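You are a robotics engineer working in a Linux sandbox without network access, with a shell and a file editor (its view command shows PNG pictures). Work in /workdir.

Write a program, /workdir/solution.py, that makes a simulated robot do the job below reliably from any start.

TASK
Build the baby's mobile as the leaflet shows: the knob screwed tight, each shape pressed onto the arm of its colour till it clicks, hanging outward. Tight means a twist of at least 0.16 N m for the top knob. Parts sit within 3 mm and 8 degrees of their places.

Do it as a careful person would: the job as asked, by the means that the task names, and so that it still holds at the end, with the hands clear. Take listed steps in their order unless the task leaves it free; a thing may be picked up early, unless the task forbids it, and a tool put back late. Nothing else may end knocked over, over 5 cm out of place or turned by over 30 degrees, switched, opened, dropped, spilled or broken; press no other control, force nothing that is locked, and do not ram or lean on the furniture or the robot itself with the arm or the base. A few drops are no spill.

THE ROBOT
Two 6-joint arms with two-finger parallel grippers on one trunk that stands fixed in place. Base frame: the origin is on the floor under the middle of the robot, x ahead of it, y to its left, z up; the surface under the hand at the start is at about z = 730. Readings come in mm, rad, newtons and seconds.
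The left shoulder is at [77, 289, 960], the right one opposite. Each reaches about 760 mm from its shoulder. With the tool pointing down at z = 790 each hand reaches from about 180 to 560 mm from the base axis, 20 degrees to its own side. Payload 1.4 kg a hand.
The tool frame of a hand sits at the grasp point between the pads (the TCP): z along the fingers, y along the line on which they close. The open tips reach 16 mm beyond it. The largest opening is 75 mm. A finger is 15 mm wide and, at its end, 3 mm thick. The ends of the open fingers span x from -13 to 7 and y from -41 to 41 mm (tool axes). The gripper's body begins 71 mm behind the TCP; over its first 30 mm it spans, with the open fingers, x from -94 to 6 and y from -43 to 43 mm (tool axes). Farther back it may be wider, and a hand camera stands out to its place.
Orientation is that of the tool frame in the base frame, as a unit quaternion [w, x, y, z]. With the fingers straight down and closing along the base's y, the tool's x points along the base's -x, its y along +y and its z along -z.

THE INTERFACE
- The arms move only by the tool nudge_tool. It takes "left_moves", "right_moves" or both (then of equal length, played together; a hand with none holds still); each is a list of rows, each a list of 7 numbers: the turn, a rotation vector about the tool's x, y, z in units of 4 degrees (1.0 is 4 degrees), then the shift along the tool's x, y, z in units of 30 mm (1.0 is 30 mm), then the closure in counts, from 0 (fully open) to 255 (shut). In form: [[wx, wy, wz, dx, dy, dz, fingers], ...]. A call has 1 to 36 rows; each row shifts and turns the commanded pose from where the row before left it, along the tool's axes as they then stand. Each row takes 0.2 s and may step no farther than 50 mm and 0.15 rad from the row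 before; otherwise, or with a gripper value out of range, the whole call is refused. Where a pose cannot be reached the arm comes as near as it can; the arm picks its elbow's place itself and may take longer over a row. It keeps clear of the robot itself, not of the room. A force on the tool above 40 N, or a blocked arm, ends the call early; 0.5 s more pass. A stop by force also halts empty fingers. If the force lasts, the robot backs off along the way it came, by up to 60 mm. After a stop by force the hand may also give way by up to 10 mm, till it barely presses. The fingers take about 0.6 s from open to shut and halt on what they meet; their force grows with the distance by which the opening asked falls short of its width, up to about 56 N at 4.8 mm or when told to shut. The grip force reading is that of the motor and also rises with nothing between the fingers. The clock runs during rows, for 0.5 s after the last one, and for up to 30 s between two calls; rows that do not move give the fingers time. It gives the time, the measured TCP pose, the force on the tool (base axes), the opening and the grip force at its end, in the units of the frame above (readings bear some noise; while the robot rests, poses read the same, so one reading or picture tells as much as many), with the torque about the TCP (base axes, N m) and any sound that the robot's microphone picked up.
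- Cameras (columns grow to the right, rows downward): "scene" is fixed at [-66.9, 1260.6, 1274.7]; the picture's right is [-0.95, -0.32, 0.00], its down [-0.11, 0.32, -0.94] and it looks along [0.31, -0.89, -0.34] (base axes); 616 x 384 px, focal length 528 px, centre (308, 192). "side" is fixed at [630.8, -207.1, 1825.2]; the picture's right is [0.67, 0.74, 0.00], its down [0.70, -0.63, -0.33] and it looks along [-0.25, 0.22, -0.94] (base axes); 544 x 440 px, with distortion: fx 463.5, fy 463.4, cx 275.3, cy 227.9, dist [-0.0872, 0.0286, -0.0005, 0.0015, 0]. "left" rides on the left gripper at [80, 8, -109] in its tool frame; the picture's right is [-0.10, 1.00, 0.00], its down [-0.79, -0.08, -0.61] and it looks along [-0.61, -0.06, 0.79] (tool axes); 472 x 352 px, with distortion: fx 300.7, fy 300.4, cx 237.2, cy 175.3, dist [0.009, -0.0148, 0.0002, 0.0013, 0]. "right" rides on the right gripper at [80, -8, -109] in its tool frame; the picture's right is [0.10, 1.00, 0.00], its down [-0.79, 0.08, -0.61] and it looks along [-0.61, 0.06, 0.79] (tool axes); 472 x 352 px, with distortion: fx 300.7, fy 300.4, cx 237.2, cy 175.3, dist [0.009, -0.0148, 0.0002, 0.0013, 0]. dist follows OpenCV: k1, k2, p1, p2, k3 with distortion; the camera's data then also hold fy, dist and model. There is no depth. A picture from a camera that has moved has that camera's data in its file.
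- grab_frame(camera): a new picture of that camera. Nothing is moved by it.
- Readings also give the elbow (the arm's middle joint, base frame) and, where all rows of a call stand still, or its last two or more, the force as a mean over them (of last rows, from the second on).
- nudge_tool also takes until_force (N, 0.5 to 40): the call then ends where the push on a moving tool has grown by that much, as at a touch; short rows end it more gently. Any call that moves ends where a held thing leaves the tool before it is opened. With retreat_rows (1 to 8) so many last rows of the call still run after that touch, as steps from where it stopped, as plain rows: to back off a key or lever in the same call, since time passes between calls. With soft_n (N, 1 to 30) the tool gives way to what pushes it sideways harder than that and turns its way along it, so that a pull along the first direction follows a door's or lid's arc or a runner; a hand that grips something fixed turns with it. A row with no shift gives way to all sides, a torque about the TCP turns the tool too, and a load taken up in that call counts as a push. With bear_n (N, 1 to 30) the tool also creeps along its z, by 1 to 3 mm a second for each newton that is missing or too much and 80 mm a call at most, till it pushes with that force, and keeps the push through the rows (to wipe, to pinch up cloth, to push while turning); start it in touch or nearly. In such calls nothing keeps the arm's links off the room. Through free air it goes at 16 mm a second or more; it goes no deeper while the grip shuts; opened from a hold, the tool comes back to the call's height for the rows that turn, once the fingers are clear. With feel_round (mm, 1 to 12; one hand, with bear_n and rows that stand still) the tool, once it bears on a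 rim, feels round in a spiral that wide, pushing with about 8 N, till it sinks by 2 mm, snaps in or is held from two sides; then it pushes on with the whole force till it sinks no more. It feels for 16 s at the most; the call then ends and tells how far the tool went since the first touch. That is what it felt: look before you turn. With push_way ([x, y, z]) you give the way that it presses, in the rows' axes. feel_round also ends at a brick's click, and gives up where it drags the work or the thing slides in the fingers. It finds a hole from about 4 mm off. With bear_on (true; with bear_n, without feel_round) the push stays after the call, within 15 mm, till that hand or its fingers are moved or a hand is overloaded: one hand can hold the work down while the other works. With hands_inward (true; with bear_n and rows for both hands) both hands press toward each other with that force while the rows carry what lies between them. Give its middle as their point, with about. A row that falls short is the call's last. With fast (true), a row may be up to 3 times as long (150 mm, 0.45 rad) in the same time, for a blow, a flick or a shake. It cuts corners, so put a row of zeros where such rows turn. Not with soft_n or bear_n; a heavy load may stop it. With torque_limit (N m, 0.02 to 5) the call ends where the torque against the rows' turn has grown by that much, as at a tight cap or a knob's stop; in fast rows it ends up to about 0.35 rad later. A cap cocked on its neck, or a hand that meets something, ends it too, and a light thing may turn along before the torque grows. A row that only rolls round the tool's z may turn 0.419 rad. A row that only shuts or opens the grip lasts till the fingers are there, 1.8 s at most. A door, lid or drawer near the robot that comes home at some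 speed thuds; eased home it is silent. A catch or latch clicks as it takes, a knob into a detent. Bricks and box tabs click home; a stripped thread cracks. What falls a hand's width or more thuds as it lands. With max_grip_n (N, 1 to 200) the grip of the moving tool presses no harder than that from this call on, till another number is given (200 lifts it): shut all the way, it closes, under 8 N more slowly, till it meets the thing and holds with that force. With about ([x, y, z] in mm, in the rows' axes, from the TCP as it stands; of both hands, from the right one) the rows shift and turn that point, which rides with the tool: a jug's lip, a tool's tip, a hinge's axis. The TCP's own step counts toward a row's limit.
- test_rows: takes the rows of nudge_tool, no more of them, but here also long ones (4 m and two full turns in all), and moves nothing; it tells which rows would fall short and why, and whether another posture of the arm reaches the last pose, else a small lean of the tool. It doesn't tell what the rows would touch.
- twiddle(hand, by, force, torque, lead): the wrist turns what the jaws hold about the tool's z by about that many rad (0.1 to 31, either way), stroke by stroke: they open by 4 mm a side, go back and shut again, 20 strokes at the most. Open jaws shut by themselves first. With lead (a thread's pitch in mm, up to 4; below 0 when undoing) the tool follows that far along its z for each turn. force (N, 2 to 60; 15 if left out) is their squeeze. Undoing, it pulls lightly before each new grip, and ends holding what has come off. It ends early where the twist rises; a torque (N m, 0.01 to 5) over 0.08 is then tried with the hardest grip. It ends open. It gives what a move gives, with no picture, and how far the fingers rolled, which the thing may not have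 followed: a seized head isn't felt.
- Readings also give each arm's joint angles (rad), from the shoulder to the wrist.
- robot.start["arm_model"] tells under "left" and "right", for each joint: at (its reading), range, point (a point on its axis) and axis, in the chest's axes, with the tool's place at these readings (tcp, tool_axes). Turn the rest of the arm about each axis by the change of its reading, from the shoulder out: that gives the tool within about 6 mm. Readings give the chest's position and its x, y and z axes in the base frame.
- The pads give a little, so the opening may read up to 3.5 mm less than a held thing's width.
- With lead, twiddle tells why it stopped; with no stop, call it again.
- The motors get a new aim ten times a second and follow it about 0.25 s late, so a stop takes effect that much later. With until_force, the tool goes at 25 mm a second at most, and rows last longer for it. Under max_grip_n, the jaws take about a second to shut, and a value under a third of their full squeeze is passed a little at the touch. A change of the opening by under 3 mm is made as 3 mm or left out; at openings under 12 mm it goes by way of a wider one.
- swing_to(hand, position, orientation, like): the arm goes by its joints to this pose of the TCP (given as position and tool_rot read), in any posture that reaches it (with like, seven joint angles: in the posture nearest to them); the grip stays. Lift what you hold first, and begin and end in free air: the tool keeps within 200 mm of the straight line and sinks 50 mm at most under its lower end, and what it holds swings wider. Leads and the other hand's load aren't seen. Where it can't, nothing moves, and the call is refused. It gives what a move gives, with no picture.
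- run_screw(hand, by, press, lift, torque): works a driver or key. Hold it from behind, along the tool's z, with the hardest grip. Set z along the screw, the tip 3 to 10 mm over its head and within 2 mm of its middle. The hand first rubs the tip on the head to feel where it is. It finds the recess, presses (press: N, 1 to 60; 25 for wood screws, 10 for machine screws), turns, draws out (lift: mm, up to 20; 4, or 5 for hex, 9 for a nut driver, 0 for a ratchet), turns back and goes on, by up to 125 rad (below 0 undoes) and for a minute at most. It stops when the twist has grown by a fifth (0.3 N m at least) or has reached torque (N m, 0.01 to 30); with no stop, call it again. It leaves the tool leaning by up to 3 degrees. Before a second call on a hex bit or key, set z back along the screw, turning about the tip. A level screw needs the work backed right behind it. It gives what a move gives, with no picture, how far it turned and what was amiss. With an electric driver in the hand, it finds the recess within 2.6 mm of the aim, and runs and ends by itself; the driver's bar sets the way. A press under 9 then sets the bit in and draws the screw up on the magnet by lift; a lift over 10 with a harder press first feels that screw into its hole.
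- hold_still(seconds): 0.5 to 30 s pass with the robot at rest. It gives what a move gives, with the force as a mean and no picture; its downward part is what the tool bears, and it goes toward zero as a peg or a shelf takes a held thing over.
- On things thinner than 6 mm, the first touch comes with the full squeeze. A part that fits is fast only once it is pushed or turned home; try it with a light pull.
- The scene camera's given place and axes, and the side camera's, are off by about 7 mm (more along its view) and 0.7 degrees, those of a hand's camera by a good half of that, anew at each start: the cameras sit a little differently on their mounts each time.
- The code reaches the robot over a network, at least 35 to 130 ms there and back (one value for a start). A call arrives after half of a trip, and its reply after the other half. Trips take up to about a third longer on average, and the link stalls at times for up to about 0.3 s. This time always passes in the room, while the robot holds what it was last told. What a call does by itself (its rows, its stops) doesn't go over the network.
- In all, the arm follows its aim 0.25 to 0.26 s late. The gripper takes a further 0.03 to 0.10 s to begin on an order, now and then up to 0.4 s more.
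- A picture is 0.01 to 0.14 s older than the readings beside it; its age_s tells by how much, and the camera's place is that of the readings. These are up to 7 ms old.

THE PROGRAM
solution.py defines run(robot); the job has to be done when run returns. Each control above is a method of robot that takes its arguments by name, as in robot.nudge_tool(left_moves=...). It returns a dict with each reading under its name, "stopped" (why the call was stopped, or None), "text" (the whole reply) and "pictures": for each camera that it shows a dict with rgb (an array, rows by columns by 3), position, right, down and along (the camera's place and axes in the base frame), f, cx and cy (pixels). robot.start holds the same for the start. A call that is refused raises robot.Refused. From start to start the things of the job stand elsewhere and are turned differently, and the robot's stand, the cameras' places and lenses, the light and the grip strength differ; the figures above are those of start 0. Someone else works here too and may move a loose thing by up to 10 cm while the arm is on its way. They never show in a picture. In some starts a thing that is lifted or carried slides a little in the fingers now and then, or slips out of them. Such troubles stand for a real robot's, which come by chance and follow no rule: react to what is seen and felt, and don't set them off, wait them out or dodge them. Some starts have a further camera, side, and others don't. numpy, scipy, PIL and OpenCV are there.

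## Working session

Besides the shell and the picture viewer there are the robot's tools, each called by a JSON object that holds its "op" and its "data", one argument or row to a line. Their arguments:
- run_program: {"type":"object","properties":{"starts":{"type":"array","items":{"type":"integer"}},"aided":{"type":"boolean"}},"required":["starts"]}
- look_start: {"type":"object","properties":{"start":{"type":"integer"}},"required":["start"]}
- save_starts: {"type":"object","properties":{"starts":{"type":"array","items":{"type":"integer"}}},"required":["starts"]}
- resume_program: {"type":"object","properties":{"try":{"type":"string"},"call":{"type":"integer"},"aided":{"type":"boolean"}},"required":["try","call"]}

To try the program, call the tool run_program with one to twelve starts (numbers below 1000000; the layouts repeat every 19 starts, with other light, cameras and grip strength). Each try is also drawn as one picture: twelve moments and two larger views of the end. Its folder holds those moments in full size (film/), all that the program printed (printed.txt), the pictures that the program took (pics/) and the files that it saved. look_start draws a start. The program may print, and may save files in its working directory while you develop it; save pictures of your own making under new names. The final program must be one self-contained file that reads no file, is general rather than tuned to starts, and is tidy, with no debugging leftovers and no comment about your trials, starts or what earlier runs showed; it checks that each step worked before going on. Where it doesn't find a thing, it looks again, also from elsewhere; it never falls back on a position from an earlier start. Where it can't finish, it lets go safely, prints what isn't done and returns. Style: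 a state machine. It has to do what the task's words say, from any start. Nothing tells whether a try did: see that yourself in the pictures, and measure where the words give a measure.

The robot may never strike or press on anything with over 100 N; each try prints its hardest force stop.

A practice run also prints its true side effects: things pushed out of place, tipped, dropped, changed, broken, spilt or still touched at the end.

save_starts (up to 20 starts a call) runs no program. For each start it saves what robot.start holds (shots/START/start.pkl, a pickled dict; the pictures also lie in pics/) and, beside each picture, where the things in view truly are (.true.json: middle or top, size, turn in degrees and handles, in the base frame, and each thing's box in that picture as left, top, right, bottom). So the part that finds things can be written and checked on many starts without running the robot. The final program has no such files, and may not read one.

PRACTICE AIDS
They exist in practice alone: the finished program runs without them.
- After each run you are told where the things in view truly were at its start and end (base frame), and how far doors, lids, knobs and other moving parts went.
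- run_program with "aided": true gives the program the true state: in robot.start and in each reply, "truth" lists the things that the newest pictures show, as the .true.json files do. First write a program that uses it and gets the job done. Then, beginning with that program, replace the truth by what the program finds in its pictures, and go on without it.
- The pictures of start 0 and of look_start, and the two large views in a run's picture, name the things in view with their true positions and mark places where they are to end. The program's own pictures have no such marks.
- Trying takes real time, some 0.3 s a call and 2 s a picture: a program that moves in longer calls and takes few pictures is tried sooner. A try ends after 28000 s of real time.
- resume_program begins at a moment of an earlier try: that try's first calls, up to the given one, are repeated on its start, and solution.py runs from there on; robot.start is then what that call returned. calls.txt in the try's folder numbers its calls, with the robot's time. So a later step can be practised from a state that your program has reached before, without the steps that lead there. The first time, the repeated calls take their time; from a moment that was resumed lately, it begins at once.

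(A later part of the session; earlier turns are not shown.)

```bash
cd /workdir; ./ff 046_start66 935 1010 "" 200 | grep -v 'look#' | head -90
```

```text
--- 046_start66 935-1010
[937] top grip 31.7 53.2
[938] hub stroke 60.0 60 [-0.12 -3.35 0.55] [0.25 0.46 0.82] [-2.77 14.97 -0.36]
[939] resync [ -1.65 -1.43 2.32 50.49 48.77 -68.23]
[941] resync [ -0.56 -2.62 1.14 48.14 49.92 -69.54]
[945] after turn [299.58 120.28 739.26] [ 2.83 -4.08] [286, 106, 760], -138.0, 0 [286, 106, 856], 159.0, 1)
[945] == CHOOSE knob
[945] == LOCATE foot
[950] == CHOOSE foot
[950] == PICK sun left cost 4.0 w 8 [ 335. -120.] lean 46/46
[960] at grasp [ 0.42 0.66 -0.94] [0.8 0.8 1. ]
[961] gripped 6.0 7.6
[963] lifted 5.2 [-2.08 -1.62 2.97 -0.14 0.92 0.33]
[963] == CARRY sun
[965] == LAY sun left cost 1.6 w 8 [ 335. -120.] lean 57/47
[968] down [ 0.33 -0.79 0.32 0. 0. 0. ] [-0.2 -0.1 2.2]
[971] == CHOOSE sun
[971] == PICK sun right cost 1.0 w 18 seat lean 8/81
[980] at grasp [0.09 1.15 0.71] [-1.5 -2. 3.3]
[981] gripped 16.9 18.0
[983] lifted 16.9 [ 0.79 0.03 0.45 0.36 -0.11 1.22]
[983] == CARRY sun
[985] regain [np.float64(955.1754649054274), np.float64(274.0882363032815)]
[985] carry (sun): its seat isn't where it was
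[985] == RECOVER sun
[988] == CHOOSE sun
[988] == LOCATE sun
[992] == CHOOSE sun
[992] == CARRY sun
[993] nudge_tool heard: thud | stopped in row 23 (right hand): the held thing left the tool; the commanded pose is now the measured one
[993] carry (sun): the right hand was stopped: stopped in row 23 (right hand): the held thing left the tool; the commanded pose is now the measured one
[993] == RECOVER sun
[997] == CHOOSE sun
[997] == LOCATE sun
[1000] == CHOOSE sun
[1000] == PICK sun right cost 2.7 w 18 seat lean 17/90
[1010] at grasp [-0.6 -0.23 -0.34] [-3.6 -2.8 2.3]
```

```bash
cd /workdir; grep -E 'hub stroke|after turn|== PICK foot|== TURN|== TIGHTEN|^\[[0-9]+ [0-9]+s\] (stroke|turned)' runs/046_start66/log.txt | sed 's/np.float64//g; s/  */ /g' | cut -c1-170 | tail -42; ./ff 046_start66 981 994 look 220
```

```text
[452 802s] turned 0 of 158 knob [ 0.01 0.01 200.25] foot [302.03 127.03 739.21] [-0.2 -0.15] ('knob', [282, 131, 964], 7.0, 0)
[457 816s] stroke 23 [-3.11 1.28 2.55] [ 0.05 -0.09 0.05]
[460 817s] turned -0 of 165 knob [ 0.01 0.01 199.6 ] foot [302.02 127.03 739.22] [-0.23 -0.2 ] ('knob', [282, 131, 963], -158.0, 0)
[465 832s] stroke 23 [-3.29 1.17 0.7 ] [ 0.04 -0.07 0.08]
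[468 833s] turned -0 of 165 knob [ 0.01 0.01 199.08] foot [302.08 126.99 739.22] [-0.24 -0.25] ('knob', [282, 131, 962], 37.0, 0)
[474 850s] stroke 23 [-3.68 1.19 1.47] [ 0.06 -0.07 0.11]
[477 851s] turned 0 of 165 knob [ 0. 0.01 198.55] foot [302.04 127.15 739.22] [-0.25 -0.26] ('knob', [282, 131, 962], -128.0, 0)
[482 866s] stroke 23 [-3.11 1.43 0.44] [ 0. -0.07 0.17]
[485 867s] turned 0 of 165 knob [ -0. 0.02 197.96] foot [302.04 126.92 739.22] [-0.18 -0.34] ('knob', [282, 131, 961], 68.0, 0)
[491 884s] stroke 23 [-2.46 1.29 0.8 ] [0.13 0. 0.46]
[494 886s] turned 120 of 165 knob [ 0.02 0.05 198.17] foot [305.1 123.27 739.23] [-0.18 0.45] ('knob', [285, 126, 961], -81.0, 0)
[499 898s] stroke 11 [ 0.88 -2.29 11.34] [0.14 0.03 0.79]
[503 900s] turned 36 of 75 knob [ 0.01 0.01 198.6 ] foot [306.43 122.39 739.23] [0.01 0.46] ('knob', [287, 125, 961], -134.0, 0)
[562 1009s] == TURN knob real 1583 cpu 100
[571 1030s] hub stroke 52.5 260 [-1.78 -7.02 -1.23] [0.05 0.21 0.32] [ 4.13 -1.46 2.71]
[577 1038s] after turn [301.74 124.67 739.23] [0.33 0.34] ('foot', [282, 129, 760], -26.0, 0) ('mast', [282, 129, 856], -89.0, 0)
[577 1038s] == TURN knob real 1658 cpu 101
[586 1064s] hub stroke 135.0 207.5 [-3.13 1.46 0.16] [ 0.05 -0.04 0.41] [ 0.23 -1.27 0.59]
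[590 1070s] after turn [302.74 127.59 739.22] [1.06 0.87] ('foot', [286, 135, 760], -157.0, 0) ('mast', [286, 135, 856], 139.0, 0)
[590 1070s] == TURN knob real 1729 cpu 102
[596 1086s] hub stroke 75.0 72.5 [-2.31 1.7 -0.17] [ 0.04 -0.08 0.34] [-0.42 2.05 0.28]
[602 1094s] after turn [307.3 129.17 739.23] [-0.36 -0.13] ('foot', [287, 132, 760], 131.0, 0) ('mast', [287, 132, 856], 67.0, 0)
[726 1337s] == TURN knob real 2190 cpu 155
[735 1376s] hub stroke 97.5 180 [-3.94 -0.07 -0.51] [0.13 0.05 0.44] [ 4.04 0.19 -0.28]
[741 1385s] after turn [303.05 131.72 739.25] [-0.01 0.39] ('foot', [282, 132, 760], 44.0, 0) ('mast', [282, 132, 856], -20.0, 0)
[741 1385s] == TURN knob real 2300 cpu 156
[751 1413s] hub stroke 60.0 82.5 [-1.22 -5.64 -0.45] [-0.09 0.02 0.36] [-1.21 -1.6 -1.76]
[756 1421s] after turn [303.46 132.29 739.26] [ 0.1 -0.06] ('foot', [282, 132, 760], -14.0, 0) ('mast', [282, 133, 856], -79.0, 0)
[756 1421s] == TURN knob real 2387 cpu 158
[763 1443s] hub stroke 22.5 22.5 [ 1.79 -2.5 0.7 ] [0.02 0.1 0.27] [-1.24 -0.99 -0.01]
[768 1450s] after turn [306.1 130.91 739.25] [0.03 0.15] ('foot', [284, 132, 760], -34.0, 0) ('mast', [284, 132, 856], -99.0, 0)
[870 1638s] == TURN knob real 2689 cpu 190
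[880 1658s] hub stroke 60.0 60 [-1.47 -1.02 0.07] [0.19 0.36 0.87] [ 1.95 -0.32 -0.14]
[887 1668s] after turn [305.14 128.82 739.26] [0.14 0.09] ('foot', [284, 130, 760], -85.0, 0) ('mast', [284, 130, 856], -149.0, 0)
[930 1742s] == TURN knob real 2893 cpu 214
[938 1780s] hub stroke 60.0 60 [-0.12 -3.35 0.55] [0.25 0.46 0.82] [-2.77 14.97 -0.36]
[945 1789s] after turn [299.58 120.28 739.26] [ 2.83 -4.08] ('foot', [286, 106, 760], -138.0, 0) ('mast', [286, 106, 856], 159.0, 1)
[1045 1984s] == TIGHTEN knob real 3473 cpu 241
[1056 2014s] stroke 25 [-0.67 1.64 0.17] [ 0.08 -0.27 0.39]
[1059 2015s] turned 174 of 180 knob [ 0. 0. 198.02] foot [309.8 109.33 739.23] [-0.13 -0.14] ('knob', [288, 109, 961], -110.0, 0)
[1065 2030s] stroke 11 [-3.42 3.28 3.84] [ 0.04 -0.14 0.6 ]
[1069 2033s] turned 38 of 75 knob [ 0.01 0. 198.01] foot [304.81 114.74 739.23] [-0.17 0.06] ('knob', [283, 115, 961], -149.0, 0)
--- 046_start66 981-994
[981] gripped 16.9 18.0
[983] look#983 right board:1.00/0 foot:1.00/9 sun:0.96/1
[983] lifted 16.9 [ 0.79 0.03 0.45 0.36 -0.11 1.22]
[983] == CARRY sun
[985] regain [np.float64(955.1754649054274), np.float64(274.0882363032815)]
[985] look#985 right sun:0.78/1 orange:0.88/28 cloud:0.94/14 star:0.74/17 fish:0.74/4 | MISS pink/teal arm s0.77 f0.94 c0.84 x78 L364 sh0.39 | MISS yellow/blue arm s0.87 f0.86 c0.74 x84 L253 sh0.32 | MISS heart s0.86 f1.
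[985] carry (sun): its seat isn't where it was
[985] == RECOVER sun
[988] look#988 right sun:0.85/1
[988] == CHOOSE sun
[988] == LOCATE sun
[992] look#992 left board:0.99/0 knob:0.93/17 orange:0.92/2 pink:0.91/7 yellow:0.96/16 disc:0.69/0 star:0.78/1 moon:0.89/1 heart:0.95/5 fish:0.81/4 cloud:0.92/10 foot:0.89/1 leaflet:0.92/1
[992] == CHOOSE sun
[992] == CARRY sun
[993] nudge_tool heard: thud | stopped in row 23 (right hand): the held thing left the tool; the commanded pose is now the measured one
[993] carry (sun): the right hand was stopped: stopped in row 23 (right hand): the held thing left the tool; the commanded pose is now the measured one
[993] == RECOVER sun
```

```bash
cd /workdir; cat src/g_move.py; sed -n 330,386p src/i_job.py
```

```text
# ---------------------------------------------------------------------------------------------------------------------
# Moving

# How far each joint trails its command while it moves, and how far it stands off it on average.
LAG = np.array([1.0, 4.0, 2.0, 9.0, 10.0, 12.0]) / 1000
DROOP = np.array([0.0, 0.0, -4.0, 0.0, 0.0, 0.0]) / 1000
MOST_DROOP = np.array([8, 22, 22, 40, 40, 30]) / 1000
SHAKE = np.array([2, 8, -8, -25, 25, 25]) / 1000
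ROW_GRAIN = np.array([0.1] * 3 + [0.01 * DEGREE] * 3)  # the robot rounds each row to this
VIEW_RISE = -17  # degrees by which a camera looks past its target, so that the fingers don't hide it
PARKED = np.array([-0.35, -0.1, 1.65, 1.5, np.pi / 2, 0])


class Setback(Exception):
    """A step has gone wrong, and the state machine has to take stock."""


class Cell:
    """The robot's two hands and what they know of the world."""

    def __init__(self, robot):
        self.robot, self.world, self.clicked = robot, World(), False
        self.take(robot.start)
        self.hands = {side: Hand(self, side) for side in SIDES}

    def listen(self, reply):
        self.clicked |= any(word in str(reply.get("heard")) for word in ("snap", "click"))
        return reply

    def take(self, reply):
        self.reply = self.listen(reply)
        for side in SIDES:
            self.world.read(side, arm_joints(side, self.read_pose(side)), max(0.0, reply[side + "_opening"]))

    def read_pose(self, side):
        w, x, y, z = self.reply[side + "_tool_rot"]
        return frame(self.reply[side + "_position"], Rotation.from_quat([x, y, z, w]).as_matrix())


class Hand:
    def __init__(self, cell, side):
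        self.cell, self.world, self.side = cell, cell.world, side
        self.command, self.closure, self.heading, self.droop = cell.read_pose(side), 0, np.zeros(6), DROOP
        self.astray = True  # whether the robot's command may differ from the one kept here

    @property
    def other(self):
        return self.cell.hands[OTHER[self.side]]

    @property
    def pose(self):
        return self.world.pose(self.side)

    @property
    def joints(self):
        return self.world.joints[self.side]

    @property
    def opening(self):
        return self.world.opening[self.side]

    @property
    def force(self):
        reply = self.cell.reply
        return np.array(reply.get(self.side + "_mean force", reply[self.side + "_force"]), float)

    @property
    def torque(self):
        return np.array(self.cell.reply[self.side + "_wrist_torque"], float)

    def command_for(self, joints):
        return tool_pose(self.side, np.clip(joints, LOWEST + 0.005, HIGHEST - 0.005))

    def play(self, poses, pace=45.0, rest=1, **options):
        """Sends the command straight from pose to pose, by some mm a row at most, and lets it rest for some rows."""
        if self.astray:
            self.resync()
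        command, rows = self.command, []
        for pose in poses or [command]:
            change, start = between(command, pose), command
            count = int(max(norm(change[:3]), 320 * norm(change[3:])) / pace) + 1
            for k in range(1, count + 1):
                step = (between(command, start @ untwist(change * k / count)) / ROW_GRAIN).round() * ROW_GRAIN
                rows.append([*(step[3:] / (4 * DEGREE)).tolist(), *(step[:3] / 30).tolist(), self.closure])
                command = command @ untwist(step)
        rows += [[0] * 6 + [self.closure]] * rest
        for first in range(0, len(rows), 36):
            reply = self.cell.robot.nudge_tool(**{self.side + "_moves": rows[first:first + 36]}, **options)
            self.cell.take(reply)
            trouble = reply["stopped"] or next((reply[key] for key in reply if "out of reach" in key), None)
            if trouble:
                for hand in self.cell.hands.values():
                    hand.command, hand.astray = self.cell.read_pose(hand.side), True
                raise Setback(f"the {self.side} hand was stopped: {trouble}")
        self.command = command

    def resync(self):
        """After a call that has moved the command by an unknown amount, sets it anew to where the hand is."""
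        self.droop, self.astray = DROOP, False
        self.command = tool_pose(self.side, np.clip(self.joints + DROOP, LOWEST + 0.02, HIGHEST - 0.02))
        x, y, z, w = Rotation.from_matrix(self.command[:3, :3]).as_quat().tolist()
        with suppress(self.cell.robot.Refused):
            self.cell.take(self.cell.robot.swing_to(hand=self.side, position=self.command[:3, 3].tolist(), orientation=[w, x, y, z],
                                                    like=self.cell.reply[self.side + "_joint angles"]))

    def aim(self, joints, coming_from):
        """The command with which the joints come to rest at these readings."""
        self.heading = np.where(np.abs(joints - coming_from) > LAG / 2, np.sign(joints - coming_from), self.heading)
        return joints + self.droop + 0.8 * LAG * self.heading

    def learn(self, gain=0.5):
        """After a move through free air, notes how far the joints stand off their command."""
        offset = arm_joints(self.side, self.command) - self.joints - 0.8 * LAG * self.heading
        if not (np.abs(offset) < 2 * MOST_DROOP + 0.02).all():
            self.astray = True
            raise Setback(f"the {self.side} hand hasn't followed its command")
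        self.droop = np.clip(self.droop + gain * (offset - self.droop), -1.6 * MOST_DROOP, 1.6 * MOST_DROOP)
        if (np.abs(offset) > MOST_DROOP + 0.003).any() and not self.world.children(self.side):
            log('resync', offset * 1000)
            self.resync()

    def reach(self, pose):
        joints = self.world.joints_for(self.side, pose)
        if leeway(joints) < -0.03:
            raise Setback(f"out of the {self.side} hand's reach")
        return joints

    def make_room(self, joints, gap=90):
        """Parks the other hand, if it is empty and this one would come near it at these readings."""
        if not self.world.children(self.other.side) and arms_gap(self.world, self.world.joints | {self.side: joints}) < gap:
            self.other.travel(PARKED, polite=True)

    def travel(self, joints, margin=14.0, polite=False):
        """Goes to these joint readings by a route that keeps clear of everything; if polite, the other hand stays."""
        if not polite:
            self.make_room(joints)
        path = Obstacles(self.world, self.side).route(self.joints, joints, self.opening, margin)
        if path is None and not polite and not self.world.children(self.other.side):
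            self.other.travel(PARKED, polite=True)
            path = Obstacles(self.world, self.side).route(self.joints, joints, self.opening, margin / 2)
        if path is None:
            raise Setback(f"no way for the {self.side} hand")
        path = [arm_joints(self.side, self.command)] + path[1:-1] + [self.aim(joints, path[-2])]
        pace = 60 if self.world.children(self.side) else 85
        poses = []
        for start, end in zip(path, path[1:]):
            parts = np.linspace(0, 1, int(max(2, LEVERS @ np.abs(end - start) / pace)) + 1)[1:]
            eased = 0.5 * parts + 0.25 * (1 - np.cos(np.pi * parts))
            poses += [self.command_for(start + (end - start) * part) for part in eased]
        self.play(poses, rest=2)
        self.learn()

    def line(self, pose, pace=12.0, free=True):
        """Goes straight to a true pose; free tells that nothing will be touched there."""
        self.play([self.command_for(self.aim(self.reach(pose), self.joints))], pace)
        if free:
            self.learn()

    def push(self, pose, force, point, pace=3.0):
        """Gives the command with which the tool, held up at this true pose, pushes with a force at one of its points."""
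        joints = self.reach(pose)
        self.heading = np.zeros(6)
        self.play([self.command_for(joints + self.droop + self.world.give(self.side, joints, force, point))], pace, rest=2)

    def sweep(self, poses, force=np.zeros(3), fast=False):
        """Goes through some true poses without a stop, pushing with a force."""
        path = [self.joints] + [self.reach(pose) for pose in poses]
        commands = [self.command_for(self.aim(end, start) + self.world.give(self.side, end, force))
                    for start, end in zip(path, path[1:])]
        self.play(commands, 135 if fast else 45, rest=2, fast=fast)

    def miss(self, pose, point):
        """How far a point of the tool frame is from where a true pose has it."""
        return carried(pose, np.asarray(point, float)) - carried(self.pose, np.asarray(point, float))

    def settle(self, pose, point, within, tries):
        """Shakes the joints free of their friction and corrects the command, till a point of the tool is in place."""
        self.heading = np.zeros(6)
        for attempt in range(tries):
            joints = self.reach(pose) + self.droop
            self.play([self.command_for(joints + SHAKE * (-1) ** k * (1 - k / 8)) for k in range(9)], rest=0)
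            if self.force[2] > 12:
                raise Setback(f"the {self.side} hand rests on something")
            self.learn(0.4 if attempt else 0.7)
            log('   settle', self.miss(pose, point))
            if norm(self.miss(pose, point) * (1, 1, 0.4)) < within:
                break

    def shove(self, way, point):
        """Shifts a point of the tool frame by the first three joints alone, as the wrist's friction would lead it astray."""
        points, axes, tool = self.world.chain(self.side, self.joints)
        change = np.linalg.solve(np.cross(axes[:3], carried(tool, point) - points[:3]).T, way)
        self.play([self.command_for(arm_joints(self.side, self.command) + np.append(change, np.zeros(3)))])

    def withdraw(self):
        """If the hand is close to something, takes a load up, or empty fingers back, by the way that frees it best."""
        obstacles, start, back = Obstacles(self.world, self.side), self.pose, -self.pose[:3, 2]

        def gaps(way):
            joints = self.world.joints_for(self.side, frame(way) @ start)
            return obstacles.gaps(joints, self.opening).clip(None, 14) if leeway(joints) > 0 else np.full(4, -FAR)

        now = obstacles.gaps(self.joints, self.opening).clip(None, 14)
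        directions = (UP, unit(3 * UP + back)) if self.world.children(self.side) else (back, UP, unit(back + UP))
        ways = [length * direction for direction in directions for length in (45, 30, 20)]
        ways = [way for way in ways if all((gaps(part * way) > np.minimum(now, 3) - 1)[:3].all() for part in (0.3, 0.65, 1))]
        if ways and now.min() < 14:
            self.line(frame(max(ways, key=lambda way: gaps(way).sum().round())) @ start, 6)

    def set_down(self):
        """Lowers the load till it or the hand is about to touch what lies under it."""
        obstacles, start = Obstacles(self.world, self.side), self.pose
        depth = 0
        while obstacles.spare(self.world.joints_for(self.side, shift(z=-depth - 2) @ start), self.opening, 0.5) > 0:
            depth += 2
        self.line(shift(z=-depth) @ start, 8, free=False)

    def open(self, opening=FULL_OPENING):
        closure = int(np.clip(round(255 * (1 - opening / FULL_OPENING)), 0, 255))
        if closure != self.closure:
            self.closure = closure
            self.play([])

    def grip(self, newtons=200):
        self.closure = 255
        self.play([], rest=4, max_grip_n=newtons)

    def sight(self):
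        reply = self.cell.listen(self.cell.robot.grab_frame(camera=self.side))
        return Sight(self.world, self.side, reply["pictures"][self.side])

    def look(self):
        sight = self.sight()
        sight.study()
        return sight

    def vantage(self, targets, distances, direction=UP, within=60, avoid=(), through=(), others=()):
        """Joint readings from which the camera has a clear view of some points, or None.

        The view comes from near one direction and across those to avoid. The things named in through may be in its way.
        The arm stays well away from the other one, as it stands and at the readings in others.
        """
        world, targets = self.world, np.atleast_2d(targets)
        ways = RANDOM.normal(size=(40000, 3))
        ways /= norm(ways, axis=1, keepdims=True)
        ways = ways[ways @ unit(direction) > np.cos(within * DEGREE)][:6000]
        rolls = np.cross(ways, RANDOM.normal(size=ways.shape))
        rolls /= norm(rolls, axis=1, keepdims=True)
        lengths = RANDOM.uniform(*distances, len(ways))
        eyes = np.tile(np.eye(4), (len(ways), 1, 1))
        eyes[:, :3] = np.stack([rolls, np.cross(rolls, ways), -ways, targets.mean(0) + ways * lengths[:, None]], 2)
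        tools = eyes @ spin(AHEAD, VIEW_RISE) @ inverse(world.value[self.side, "camera"])
        joints = world.rough_joints(self.side, tools)
        cost = (posture_cost(joints) + np.abs(np.nan_to_num(joints) - self.joints) @ LEVERS / 1500
                + 1.5 * lengths / distances[0] + np.arccos(ways @ unit(direction)) / (within * DEGREE))
        for way in avoid:
            cost += 4 * np.maximum(0, np.abs(ways @ unit(way)) - 0.35)
        obstacles, screens = Obstacles(world, self.side), Obstacles(world, self.side, dict.fromkeys(through))
        order = np.argsort(cost)[:np.isfinite(cost).sum()]
        order = order[obstacles.roomy(tools[order])]
        for k in order[:400]:
            lines = np.linspace(targets, eyes[k, :3, 3], 40)[3:-4].reshape(-1, 3)
            if screens.tree.query(lines, distance_upper_bound=8)[0].min() > 7 and screens.off_fixed(lines).min() > 5:
                gap = min(arms_gap(world, {self.side: joints[k], self.other.side: each}) for each in (self.other.joints, *others))
                if gap > 50 and obstacles.spare(joints[k], self.opening, np.array([20, 20, 22, 20])) > 0:
                    return world.joints_for(self.side, tools[k])
        return None
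    def weakest(self):
        """The level direction in which the part's place over its seat is least sure, and the deviation in it."""
        turn = self.world.pose(self.part)[:2, :3]
        values, vectors = np.linalg.eigh(turn @ self.world.doubt(self.plan.goal.seat.parent, self.part)[:3, :3] @ turn.T)
        return np.append(vectors[:, 1], 0), np.sqrt(values[1])

    def watch(self, point, rise=0.7, distances=(230, 400), **options):
        """Brings the other hand to where it sees a point from the side."""
        other = self.hand.other
        other.open()
        way = unit((SHOULDERS[other.side] - point) * (1, 1, 0)) + rise * UP
        joints = other.vantage(point, distances, way, 70, **options)
        log('vantage', joints)
        other.travel(PARKED if joints is None else joints, polite=True)

    def watch_seat(self):
        seat, ends = self.plan.goal.seat, (self.over_goal(0), self.over_goal(0) @ shift(z=-BACK_OFF))
        self.watch(carried(self.goal_pose(), seat.entry * UP), avoid=[self.weakest()[0]], through=(self.part, seat.parent),
                   others=[self.hand.reach(end) for end in ends])

    def check_seat(self):
        if self.plan.goal.seat.parent not in self.world or norm(between(self.plan.goal.pose, self.goal_pose())[:3]) > 35:
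            self.world.sure.discard("foot")
            raise Setback("its seat has moved")
        if "foot" not in self.world.sure and self.part != "mast":
            raise Setback("its seat isn't where it was")

    def check_fit(self, jolt):
        """Looks at the part and its seat with both cameras, after a touch that may have shifted both by this much."""
        pivot = adjoint(inverse(self.world.value[self.part]) @ shift(z=8))[:, 4] * 3 * DEGREE
        self.world.loosen(self.part, jolt ** 2 * (spread(0.5, 0.5, 0.5, 0.5) + np.outer(pivot, pivot)))
        if self.part != "mast":
            self.world.loosen("mast", jolt ** 2 * 4 * WOBBLE)
        if self.part in SHAPES:
            self.world.loosen(self.plan.goal.seat.parent, jolt ** 2 * spread(0, 0, 0.3, 0.7))
        sights = self.check_load(), self.hand.other.look()
        if any(sight.confirms() for sight in sights):
            self.world.sure.add("foot")
        self.check_seat()
        log('fit', self.misfit() * (1, 1, 1, 57, 57, 57), '%.2f' % self.weakest()[1], self.hand.force, 'mast', twist(self.world.pose('mast'))[:2], self.world.pose('mast')[:2, 2] * 57)

    def align(self, height, aside):
        """Holds the part over its seat, and corrects its place by both cameras."""
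        hand = self.hand
        hand.line(frame(aside) @ self.over_goal(height), 6)
        for attempt in range(5):
            hand.settle(frame(aside) @ self.over_goal(height), self.mouth(), 0.6, 4)
            if attempt and self.weakest()[1] > 0.5:
                self.watch_seat()
            self.check_fit(0.2)
            miss = norm(hand.miss(frame(aside) @ self.over_goal(height), self.mouth())[:2])
            if max(miss - 0.2, self.weakest()[1]) < 0.5 + 0.1 * attempt and norm(self.misfit()[3:]) < 1.5 * DEGREE:
                return

    def guided(self, depth):
        return self.misfit()[2] < self.plan.goal.seat.entry - 0.55 * depth and norm(self.misfit()[:2]) < 3
```

```bash
cd /workdir; grep -E 'look#(87[0-9]|88[0-9]|93[0-9]|94[0-9]|950)' runs/046_start66/log.txt | cut -c1-200; cat dev/y2.py; dev/r.sh dev/y2.py 046; dev/r.sh dev/show.py 046_start66 3 1.2 "874,887,934,945,947,950" None raw
```

```text
[870 1638s] look#870 right 0.0s heart:0.99/0
[874 1644s] look#874 left 0.4s board:0.97/1 knob:0.90/1 pink:0.99/2 orange:0.86/3 yellow:0.98/2 cloud:0.87/2 star:0.93/4 foot:1.00/1 mast:0.93/1 leaflet:0.91/0 heart:0.98/0
[887 1668s] look#887 left 0.4s board:0.85/2 sun:0.89/1 leaflet:0.85/0 foot:0.89/0 mast:0.93/4 disc:1.00/0 yellow:0.96/28 pink:0.98/14 orange:0.93/3 knob:0.92/0 star:0.92/2 cloud:0.90/0
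[930 1742s] look#930 left 0.5s board:0.97/1 foot:0.89/0 leaflet:0.87/0 mast:0.87/12 disc:1.00/1 yellow:0.93/7 pink:0.95/5 orange:0.89/4 knob:0.95/0 star:0.96/1 fish:0.94/3 heart:0.97/1
[934 1770s] look#934 left 0.5s board:1.00/3 knob:0.85/0 pink:0.99/3 yellow:0.96/1 orange:0.68/17 disc:0.83/1 star:0.95/3 cloud:0.91/8 heart:0.98/0 foot:0.83/2 mast:0.88/0 sun:0.94/0 leaflet:1.00/0
[945 1789s] look#945 left 1.0s board:0.96/5 yellow:0.76/25 pink:0.85/7 orange:0.75/14 knob:0.74/9 | MISS star s0.12 f0.29 c0.71 x1 L438 sh0.91 | MISS cloud s0.13 f0.60 c0.42 x1 L339 sh0.78 | MISS hear
[948 1795s] look#948 left 1.2s board:0.96/5 knob:0.87/3 orange:0.74/13 pink:0.98/1 yellow:0.93/10 disc:1.00/1 heart:0.77/7 foot:0.87/4 mast:0.84/0 | MISS star s0.37 f0.94 c0.87 x27 L198 sh0.90 | MISS 
[950 1798s] look#950 left 0.7s board:0.99/3 foot:0.91/1 yellow:0.86/15 pink:0.96/12 orange:0.92/9 knob:0.90/0 sun:0.86/0 star:0.81/9 moon:0.72/12 heart:0.88/1
# y2.py RUN : offsets of built parts from their seats over time
for r in sys.argv[1:]:
    c=pickle.load(open(rundir(r)+'/cks.pkl','rb'));last=None;out=[]
    for n in sorted(c):
        w=loads(c[n]).world;s=[]
        for name in PARTS[2:]:
            if w.built_in(name):
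                v=w.value[name]
                if name in SHAPES: d=between(seats_of(w,name)[0].pose,v)
                else:
                    z={'disc':MAST_SHOULDER,'knob':None}.get(name,0) if name not in ARMS else MAST_SHOULDER+DISC_HEIGHT+list(ARMS).index(name)*ARM_HEIGHT
                    d=np.array([v[0,3],v[1,3],0 if z is None else v[2,3]-z,v[0,2],v[1,2],0])
                if norm(d[:3])>3 or norm(d[3:])>8*DEGREE: s.append(f'{name[:4]}{np.round(d[:3]).astype(int)}{np.round(d[3:]*57).astype(int)}')
        key=[x[:4] for x in s]
        if key!=last: out.append(f'{n}:'+' '.join(s));last=key
    print(r,' | '.join(out)[:900])
046 34:
```

View /workdir/v/a.png

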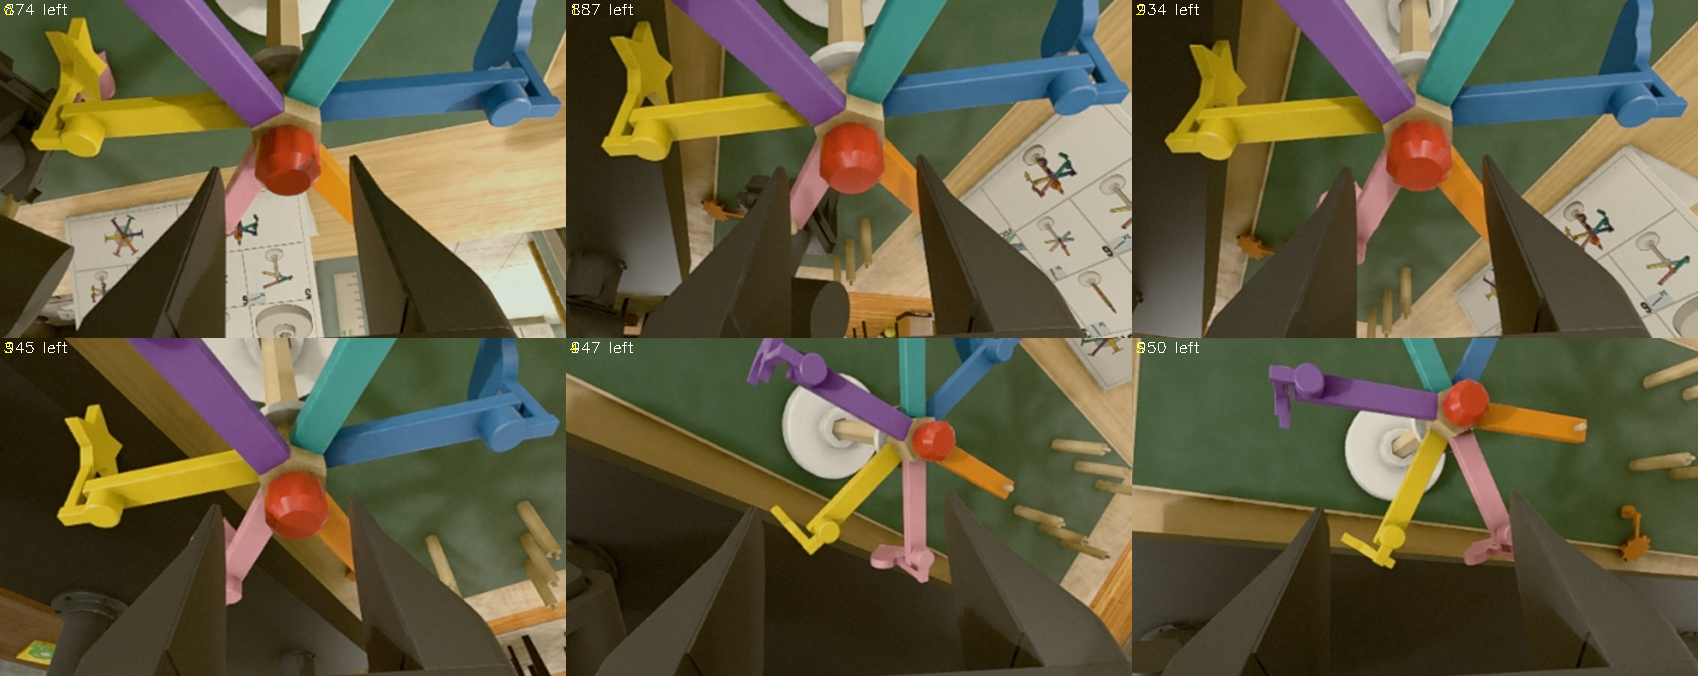

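```bash
cd /workdir; cat > dev/y12.py <<'EOF'
# y12.py BATCH.. : belief minus truth of the foot at the end, hub stroke torques
import re
for b in sys.argv[1:]:
  for d in sorted(glob.glob(f'runs/{b}_start*')):
    c=pickle.load(open(d+'/cks.pkl','rb'));j=loads(c[max(c)]);w=j.world
    L=open(d+'/log.txt').read()
    rows=re.findall(r"after turn \[([^\]]*)\].*?\('foot', \[(\d+), (-?\d+)",L)
    off=[np.array([float(x) for x in a.split()][:2])-(int(x),int(y)) for a,x,y in rows]
    tq=[float(m.split()[2]) for m in re.findall(r"hub stroke \S+ \S+ \[[^\]]*\] \[([^\]]*)\]",L)]
    print(d[5:],'site',j.site[:2],'off',np.median(off,0).round() if off else None,'true x',[int(x) for a,x,y in rows],'tq',tq)
for n in SHAPES:
    v=carried(w.relative('foot',n),MODELS[n].verts) if n in w else None
    if v is not None: print(n,'lowest',v[:,2].min()+739,'radius',norm(v[:,:2],axis=1).max(), 'radius under 862',norm(v[v[:,2]+739<862,:2],axis=1).max(initial=0))
EOF
dev/r.sh dev/y12.py 045 046
```

```text
045_start15 site [310.  80.] off [ 7. -4.] true x [307, 308, 305, 305, 301, 308, 307, 304, 304] tq [0.32, 0.39, -0.42, -0.28, -0.47, -0.41, -0.3, 0.33, -0.07]
045_start16 site [360.  30.] off [-3.  0.] true x [366, 363, 367, 368, 369, 369] tq [-0.28, 0.47, -0.33, -0.29, -0.4, 0.02]
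045_start17 site [315.  30.] off [6. 4.] true x [307, 315, 316, 308, 308] tq [0.34, 0.32, 0.32, 0.28, -0.01]
045_start18 site [355. 100.] off [3. 1.] true x [357, 359] tq [-0.33, -0.33]
045_start38 site [310.  45.] off [4. 4.] true x [303, 310, 306, 309, 307, 312, 312] tq [-0.35, -0.29, -0.33, 0.4, -0.34, 0.31, 0.01]
045_start39 site [305.  45.] off [ 4. -3.] true x [303, 305, 309, 310, 312, 303, 300, 297, 303, 303, 303] tq [0.46, 0.36, -0.27, -0.48, 0.41, -0.27, -0.33, -0.38, -0.35, -0.36, 0.0]
045_start44 site [305. -45.] off [10. -2.] true x [295, 298, 295, 294, 294] tq [-0.39, 0.36, -0.38, -0.38, 0.01]
045_start45 site [315.  50.] off [ 3. -3.] true x [308, 312, 314, 316, 316] tq [0.35, 0.32, 0.35, 0.37, -0.02]
045_start47 site [305. 125.] off [21. -7.] true x [286, 289, 287, 285, 282, 294, 292, 292] tq [0.36, -0.39, -0.31, -0.35, -0.57, 0.31, 0.44, -0.01]
045_start48 site [310.  45.] off [ 6. -1.] true x [307, 307, 301, 307, 308, 303, 303] tq [0.34, 0.45, 0.5, 0.51, -0.38, -0.35, 0.03]
045_start49 site [310.  45.] off [10.  4.] true x [305, 308, 308, 301, 300] tq [-0.33, -0.37, -0.31, 0.32, 0.05]
045_start50 site [385. -40.] off [17.  1.] true x [372, 370, 375] tq [0.32, 0.43, 0.05]
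046_start56 site [365. 110.] off [14. -4.] true x [348, 350, 352, 353, 353, 354, 350, 353, 355] tq [0.39, 0.33, 0.31, 0.33, 0.36, 0.36, 0.19, 0.43, 0.35]
046_start57 site [310.  45.] off [6. 8.] true x [309, 307, 300, 307, 307, 306, 309, 303] tq [0.39, 0.43, 0.53, 0.44, 0.29, 0.52, 0.44, 0.4]
046_start58 site [305.  45.] off [ 2. -2.] true x [300, 304, 302, 297, 305, 304, 304, 303, 305, 305, 306, 304, 304, 306] tq [0.41, 0.28, 0.34, 0.41, 0.44, 0.39, 0.26, 0.34, 0.35, 0.41, 0.34, 0.4, 0.38, 0.37]
046_start59 site [315.  15.] off [5. 5.] true x [310, 310, 310, 311, 311, 311, 307, 312, 312, 311, 310, 312, 310, 311, 309] tq [0.28, 0.3, 0.32, 0.33, 0.32, 0.36, 0.33, 0.28, 0.42, 0.33, 0.36, 0.33, 0.35, 0.33, 0.33]
046_start60 site [320.  70.] off [ 5. -4.] true x [316, 317, 314, 315, 314, 317, 317, 317, 317, 315, 317, 316] tq [0.38, 0.57, 0.31, 0.26, 0.28, 0.48, 0.32, 0.35, 0.25, 0.36, 0.38, 0.33]
046_start61 site [315.  50.] off [10.  1.] true x [305, 306, 303, 306, 305, 307, 300, 304] tq [0.24, 0.38, 0.29, 0.42, 0.3, 0.35, 0.34, 0.4]
046_start62 site [305.  45.] off [15.  4.] true x [286, 291, 292, 289, 288, 292] tq [0.33, 0.4, 0.32, 0.36, 0.35, 0.37]
046_start65 site [315.  55.] off [10.  2.] true x [305, 307, 309, 301, 305, 304] tq [0.34, 0.22, 0.4, 0.37, 0.26, 0.3]
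046_start66 site [305. 130.] off [21. -1.] true x [282, 286, 287, 282, 282, 284, 284, 286] tq [0.32, 0.41, 0.34, 0.44, 0.36, 0.27, 0.87, 0.82]
046_start68 site [305.  45.] off [5. 5.] true x [297, 301] tq [0.31, 0.36]
046_start70 site [305.  45.] off [10.  5.] true x [294, 294, 299] tq [0.27, 0.38, 0.53]
046_start71 site [305.  45.] off [16. -2.] true x [291, 292, 286, 292, 291, 290, 285, 287, 289, 288] tq [0.48, 0.36, 0.43, 0.33, 0.45, 0.41, 0.31, 0.35, 0.55, 0.33]
cloud lowest 863.5466060809696 radius 131.950979359964 radius under 862 0.0
fish lowest 874.9972509442538 radius 131.90268480258396 radius under 862 0.0
moon lowest 868.7311993726566 radius 129.85928737014714 radius under 862 0.0
star lowest 852.5603496467204 radius 130.73512517424686 radius under 862 129.06883787503688
heart lowest 861.7909795397693 radius 131.45323997387825 radius under 862 127.55330252100502
sun lowest 867.7681594559309 radius 131.09524054353153 radius under 862 0.0
```

```bash
cd /workdir; python3 - <<'EOF'
exec(open('dev/ed.py').read())
sub('FLOOR_PLAN[..., 0] >= 305','FLOOR_PLAN[..., 0] >= 315')
EOF
cat > dev/y13.py <<'EOF'
# y13.py BATCH : arms' yaw on the mast, by phase
import re
for b in sys.argv[1:]:
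  for d in sorted(glob.glob(f'runs/{b}_start*')):
    C=pickle.load(open(d+'/calls.pkl','rb'));L=open(d+'/log.txt').read()
    st=[(int(n),s) for n,s in re.findall(r'\[(\d+) \d+s\] == (\w+)',L)]
    tight0=next((n for n,s in st if s=='TIGHTEN'),None);turn0=next((n for n,s in st if s=='TURN'),10**6);turn2=([n for n,s in st if s=='TURN']+[10**6]*3)[2]
    end0=next((n for n,s in st if n>tight0 and s=='CHOOSE'),None)
    names=[TRUE[n] for n in ('disc',*ARMS)];rows=[]
    for n,name,kw,o in C:
        T={t['name']:t for t in o.get('truth') or []}
        if TRUE['mast'] in T and all(x in T for x in names[1:]) and n>tight0-5:
            y=T[TRUE['mast']]['yaw'];rows.append((n,y,*[(T[x]['yaw']-y+30)%60-30 for x in names[1:]]))
    R=np.array(rows)
    def ph(a,b):
        r=R[(R[:,0]>=a)&(R[:,0]<=b)]
        if not len(r): return None
        u=np.unique(r[:,1:],axis=0);return u[:,1:].mean(0).round(1),len(u)
    print(d[5:],'before',ph(tight0-5,tight0+3),'tight',ph(end0-2,turn0+2),'late',ph(turn2,10**6),'last',ph(R[-1,0]-60,10**6))
EOF
dev/r.sh dev/y13.py 046 | sed 's/array//g; s/  */ /g'
```

```text
046_start56 before (([0., 0., 0.]), 1) tight (([-0.5, -0.2, -0.4]), 8) late (([-6.3, -6. , -6.3]), 41) last (([-6.2, -6.1, -6.3]), 9)
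046_start57 before (([ 0. , 0. , -0.5]), 2) tight (([-1.6, -1.8, -2. ]), 5) late (([-5.4, -5.8, -6.1]), 48) last (([-5.5, -5.9, -6.3]), 13)
046_start58 before (([0., 0., 0.]), 1) tight (([ 0. , -0.4, -0.3]), 9) late (([-5.3, -5.5, -6.2]), 61) last (([-5.8, -5.8, -6.7]), 9)
046_start59 before (([0., 0., 0.]), 1) tight (([-1., -1., -1.]), 1) late (([-5.4, -5.9, -6. ]), 86) last (([-5.8, -6.2, -6.5]), 13)
046_start60 before (([-0.5, 0. , 0. ]), 2) tight (([-2.2, -2.2, -2.2]), 6) late (([-6.3, -6.2, -6.4]), 54) last (([-6.3, -6.3, -6.4]), 10)
046_start61 before (([0., 0., 0.]), 1) tight (([-1., -1., -1.]), 1) late (([-6. , -6.1, -6.4]), 40) last (([-6.1, -6.3, -6.6]), 11)
046_start62 before (([ 0., -1., -1.]), 1) tight (([-0.4, -1.2, 0.5]), 11) late (([-4.8, -5.8, -4.3]), 34) last (([-5.3, -6.3, -4.8]), 10)
046_start65 before (([-1., -1., -2.]), 1) tight (([-0.5, -0.5, -1. ]), 2) late (([-3.6, -3.9, -4.1]), 43) last (([-4.6, -5. , -5.1]), 10)
046_start66 before (([0., 0., 0.]), 1) tight (([ 0. , 0. , -0.2]), 5) late (([-3.4, -4.6, -5.7]), 43) last (([ 0.8, -5. , -6.2]), 6)
046_start68 before (([0., 0., 0.]), 1) tight (([-1.1, -0.9, -0.7]), 7) late None last (([-4.1, -4. , -4.7]), 7)
046_start70 before (([-1., 0., 0.]), 1) tight (([-2.4, -1.6, -1.8]), 8) late (([-6.2, -5.5, -5.7]), 10) last (([-6.7, -6. , -6.2]), 6)
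046_start71 before (([-1., 0., -1.]), 1) tight (([-2., -1., -2.]), 1) late (([-7.3, -6.7, -7.9]), 47) last (([-7.4, -7.2, -8.4]), 9)
```

```bash
cd /workdir; grep -n 'def ' src/e_vis.py | cut -c1-110; python3 - <<'EOF'
s=open('src/e_vis.py').read()
a=s.index('    def find_mobile');b=s.index('\n    def ',a+10);print(s[a:b])
a=s.index('    def study');b=s.index('\n    def ',a+10);print(s[a:b])
EOF
grep -hE 'turned .* of|^\[[0-9]+ [0-9]+s\] stroke [0-9]|== TIGHTEN' runs/046_start{56,57,58,59,60,61,62,65,68,71}/log.txt | awk '/TIGHTEN/{n++} {print n, $0}' | sed 's/  */ /g' | cut -c1-90 | grep -E 'turned [1-9][0-9]+ of|TIGHTEN' | awk '{print $1,$4,$5,$6,$7}' | tr '\n' ';'
```

```text
25:    def __init__(self, shot, balance):
44:    def pixels(self, points):
47:    def rays(self, pixels):
51:    def shows(self, pixels, border=3):
54:    def share_of(self, colours, pixels, blur):
65:    def project(self, outline, pose):
74:    def outline(self, model, pose, screens):
92:    def edges(self, outline, pixels, reach):
110:    def search(self, model, pose, cov, screens):
134:    def match(self, model, pose, cov, screens):
168:    def slip(self, model, pose, screens):
189:def convincing(match, least=0.6):
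194:def merit(match):
198:def upright(mast):
203:def leaning(mast, way, degrees):
208:def lies_oddly(name, pose):
215:def rest_doubt(world, name, pose):
228:    def __init__(self, world, side, shot):
233:    def gripper(self, side):
236:    def screens(self, name, pose):
249:    def take(self, name, match):
254:    def unslip(self, name, match):
268:    def calibrate_colours(self):
275:    def calibrate_mount(self):
282:    def in_view(self, name):
286:    def compare(self, name, extra=0):
290:    def recapture(self, name, key, cov):
302:    def suspects(self, name):
318:    def realign(self):
328:    def on_plane(self, pixels, z):
333:    def cover(self, key, model, faces):
341:    def patches(self, colour, but=None):
357:    def guesses(self, name, patch):
390:    def find(self, name, to_beat=0.0):
420:    def blobs(self, mask, least):
427:    def felt(self):
433:    def whiteness(self, points):
440:    def note_clutter(self):
450:    def follow(self, name):
467:    def review(self):
475:    def find_mobile(self, reach):
499:    def follow_all(self, names):
504:    def mobile_fit(self):
508:    def confirms(self):
513:    def regain(self):
528:    def study(self):
    def find_mobile(self, reach):
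        """Seeks the mobile by the colours of its arms, all round its axis and this far aside. Tells whether they show."""
        world, arms = self.world, [arm for arm in ARMS if self.world.built_in(arm)]
        if not arms:
            return "foot" in self.matches or self.find("foot")
        points = np.concatenate([carried(world.relative("foot", arm), MODELS[arm].cloud[:60]) for arm in arms])
        colours = np.concatenate([MODELS[arm].colours[MODELS[arm].cloud_faces[:60]] for arm in arms])
        foot, bars = world.relative(self.camera, "foot"), colours != COLOURS.index("wood")
        flat = points[bars, 0] + 1j * points[bars, 1]
        best, scatter = np.zeros(3), np.array([reach, reach, np.pi])
        for blur in (12, 6, 3):
            tries = np.vstack([np.zeros(3), best + scatter * RANDOM.uniform(-1, 1, (6000 if blur > 6 else 1500, 3))])
            moved = flat * np.exp(1j * tries[:, 2:]) + tries[:, :1] + 1j * tries[:, 1:2]
            pixels = self.picture.pixels(carried(foot, np.stack([moved.real, moved.imag, 0 * moved.real + points[bars, 2]], -1)))
            score = np.sum(self.picture.share_of(colours[bars], pixels, blur) * self.picture.shows(pixels), 1)
            best, scatter = tries[score.argmax()], np.array([blur, blur, blur / 60]) * 1.5
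        if score.max() < 0.05 * len(flat):
            return False
        stayed = score[0] > 0.9 * score.max()
        if not stayed:
            world.value["foot"] = world.value["foot"] @ frame((*best[:2], 0), best[2] * UP)
        world.loosen("foot", spread(0.5, 0, 0, 1) if stayed else spread(5, 0, 0, 4))
        return True

1 == TIGHTEN knob real;1 turned 50 of 158;2 == TIGHTEN knob real;3 == TIGHTEN knob real;3 turned 149 of 165;3 turned 47 of 75;4 == TIGHTEN knob real;4 turned 147 of 172;4 turned 31 of 75;5 == TIGHTEN knob real;5 turned 160 of 195;5 turned 62 of 75;6 == TIGHTEN knob real;6 turned 60 of 188;6 turned 30 of 75;7 == TIGHTEN knob real;7 turned 181 of 188;7 turned 31 of 75;8 == TIGHTEN knob real;8 turned 56 of 165;8 turned 42 of 75;9 == TIGHTEN knob real;9 turned 171 of 188;9 turned 66 of 75;10 == TIGHTEN knob real;10 turned 54 of 165;11 == TIGHTEN knob real;11 turned 167 of 195;11 turned 33 of 75;12 == TIGHTEN knob real;12 turned 186 of 202;12 turned 47 of 75;13 == TIGHTEN knob real;13 turned 48 of 75;14 == TIGHTEN knob real;14 turned 184 of 202;14 turned 51 of 75;15 == TIGHTEN knob real;15 turned 91 of 165;16 == TIGHTEN knob real;16 turned 167 of 172;16 turned 59 of 75;17 == TIGHTEN knob real;17 turned 48 of 158;18 == TIGHTEN knob real;18 turned 165 of 165;18 turned 30 of 75;19 == TIGHTEN knob real;19 turned 115 of 165;19 turned 12 of 75;20 == TIGHTEN knob real;20 turned 162 of 188;20 turned 20 of 75;21 == TIGHTEN knob real;21 turned 168 of 195;21 turned 57 of 75;22 == TIGHTEN knob real;22 turned 190 of 202;Traceback (most recent call last):
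  File "<stdin>", line 3, in <module>
ValueError: substring not found
```

```bash
cd /workdir; cat > dev/y14.py <<'EOF'
# y14.py BATCH : per knob stroke: commanded, true turn of knob, mast, top arm; torque
import re
for b in sys.argv[1:]:
  for d in sorted(glob.glob(f'runs/{b}*')):
    C=pickle.load(open(d+'/calls.pkl','rb'));L=open(d+'/log.txt').read()
    T={};Y={}
    for n,name,kw,o in C:
        for t in o.get('truth') or []: T[t['name']]=t
        if all(TRUE[x] in T for x in ('knob','mast','orange/purple arm')): Y[n]=np.array([T[TRUE[x]]['yaw'] for x in ('knob','mast','orange/purple arm')])
    out=[]
    for g,n,k,tq,m,seen,cmd in re.findall(r"\[(\d+) \d+s\] top grip.*?\[(\d+) \d+s\] stroke (\d+) \[[^\]]*\] \[([^\]]*)\].*?\[(\d+) \d+s\] turned (\S+) of (\d+)",L,re.S):
        a,b2=Y[max(x for x in Y if x<int(n))],Y[int(m)];dd=(a-b2+30)%360-30
        if dd[1]>8: out.append(f"{cmd}:k{dd[0]:.0f} m{dd[1]:.0f} a{dd[2]-dd[1]:.0f} t{float(tq.split()[2]):.2f}")
    print(d[9:],' | '.join(out))
EOF
dev/r.sh dev/y14.py 046; sed -n 499,552p src/e_vis.py
```

```text
start56 158:k140 m50 a0 t0.35 | 75:k23 m9 a0 t0.64 | 165:k152 m150 a0 t0.46 | 75:k53 m46 a0 t0.65
start57 172:k168 m147 a0 t0.43 | 75:k53 m32 a0 t0.61 | 195:k161 m160 a0 t0.61 | 75:k63 m62 a0 t0.45
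start58 188:k175 m60 a0 t0.53 | 75:k35 m31 a0 t0.72 | 188:k181 m180 a1 t0.46 | 75:k31 m31 a0 t0.59
start59 165:k160 m55 a0 t0.42 | 75:k62 m42 a0 t0.65 | 188:k172 m171 a0 t0.43 | 75:k66 m65 a1 t0.68
start60 165:k161 m54 a0 t0.36 | 195:k220 m188 a0 t0.84 | 75:k34 m33 a0 t0.62 | 202:k186 m186 a0 t0.38 | 75:k48 m47 a1 t0.79
start61 75:k67 m48 a0 t0.66 | 202:k186 m184 a-1 t0.69 | 75:k52 m51 a1 t0.64
start62 165:k139 m95 a1 t0.53 | 172:k167 m168 a-1 t0.47 | 75:k60 m59 a0 t0.69
start65 158:k124 m48 a0 t0.46 | 165:k159 m160 a0 t0.40 | 75:k30 m30 a-1 t0.70
start66 165:k149 m120 a0 t0.46 | 75:k53 m37 a0 t0.79 | 180:k174 m174 a0 t0.39 | 75:k39 m38 a0 t0.60
start68 165:k160 m115 a0 t0.39 | 75:k18 m12 a0 t0.60 | 188:k163 m162 a1 t0.38 | 75:k24 m20 a0 t0.65
start70 202:k195 m131 a-1 t0.53 | 75:k21 m18 a1 t0.57
start71 195:k183 m168 a0 t0.49 | 75:k59 m57 a0 t0.57 | 202:k196 m190 a0 t0.51
    def follow_all(self, names):
        """Follows these things, the board and the surest first."""
        for name in sorted(names, key=lambda name: (name != "board", np.trace(self.world.doubt(self.camera, name)))):
            self.follow(name)

    def mobile_fit(self):
        """The lengths of the mobile's outline that fit the picture, and that don't."""
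        return [sum(notes[name].length for name in self.world.mobile() if name in notes) for notes in (self.matches, self.missed)]

    def confirms(self):
        """Whether the picture shows the mobile as the world has it."""
        fitting, missing = self.mobile_fit()
        return any(name in self.matches for name in self.world.mobile()[1:]) and fitting > 3 * missing + 200

    def regain(self):
        """Seeks the mobile anew, with its mast upright. If that fails, the world stays as it was, but isn't sure of it."""
        world, names = self.world, self.world.mobile()
        before = copy.deepcopy((world.__dict__, self.matches, self.missed))
        world.reset("mast", upright(world.value["mast"]), 9 * WOBBLE)
        self.find_mobile(110)
        for name in names:
            self.matches.pop(name, None)
            self.missed.pop(name, None)
        self.follow_all(names)
        log('regain', self.mobile_fit())
        if not self.confirms():
            world.__dict__, self.matches, self.missed = before
            world.sure.discard("foot")

    def study(self):
        """Follows all known things, and seeks the parts that aren't known."""
        world = self.world
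        self.follow_all(world.things())
        for name, match in self.missed.items():
            if world.loose(name) and match.filled < 0.35 and match.support < 0.6 and match.share > 0.45:
                world.forget(name)
        fitting, missing = self.mobile_fit()
        if world.built_in("mast") and missing > 0.7 * fitting + 100:
            self.regain()
        if self.confirms():
            world.sure.add("foot")
        self.view = inverse(world.pose(self.camera))
        for name in PARTS:
            if name not in world:
                self.find(name)
            if name in self.matches and world.loose(name) and not (name in SHAPES and world.pose(name)[2, 2] > 0.9):
                world.touch_ground(name)


# The least and the most that each kind of part shows of its main colour, in square mm.
PATCH_AREAS = {"foot": (6000, 24000), "mast": (1500, 9000), "disc": (350, 3600), "arm": (500, 3600), "knob": (300, 1500),
               "shape": (250, 4500)}
```

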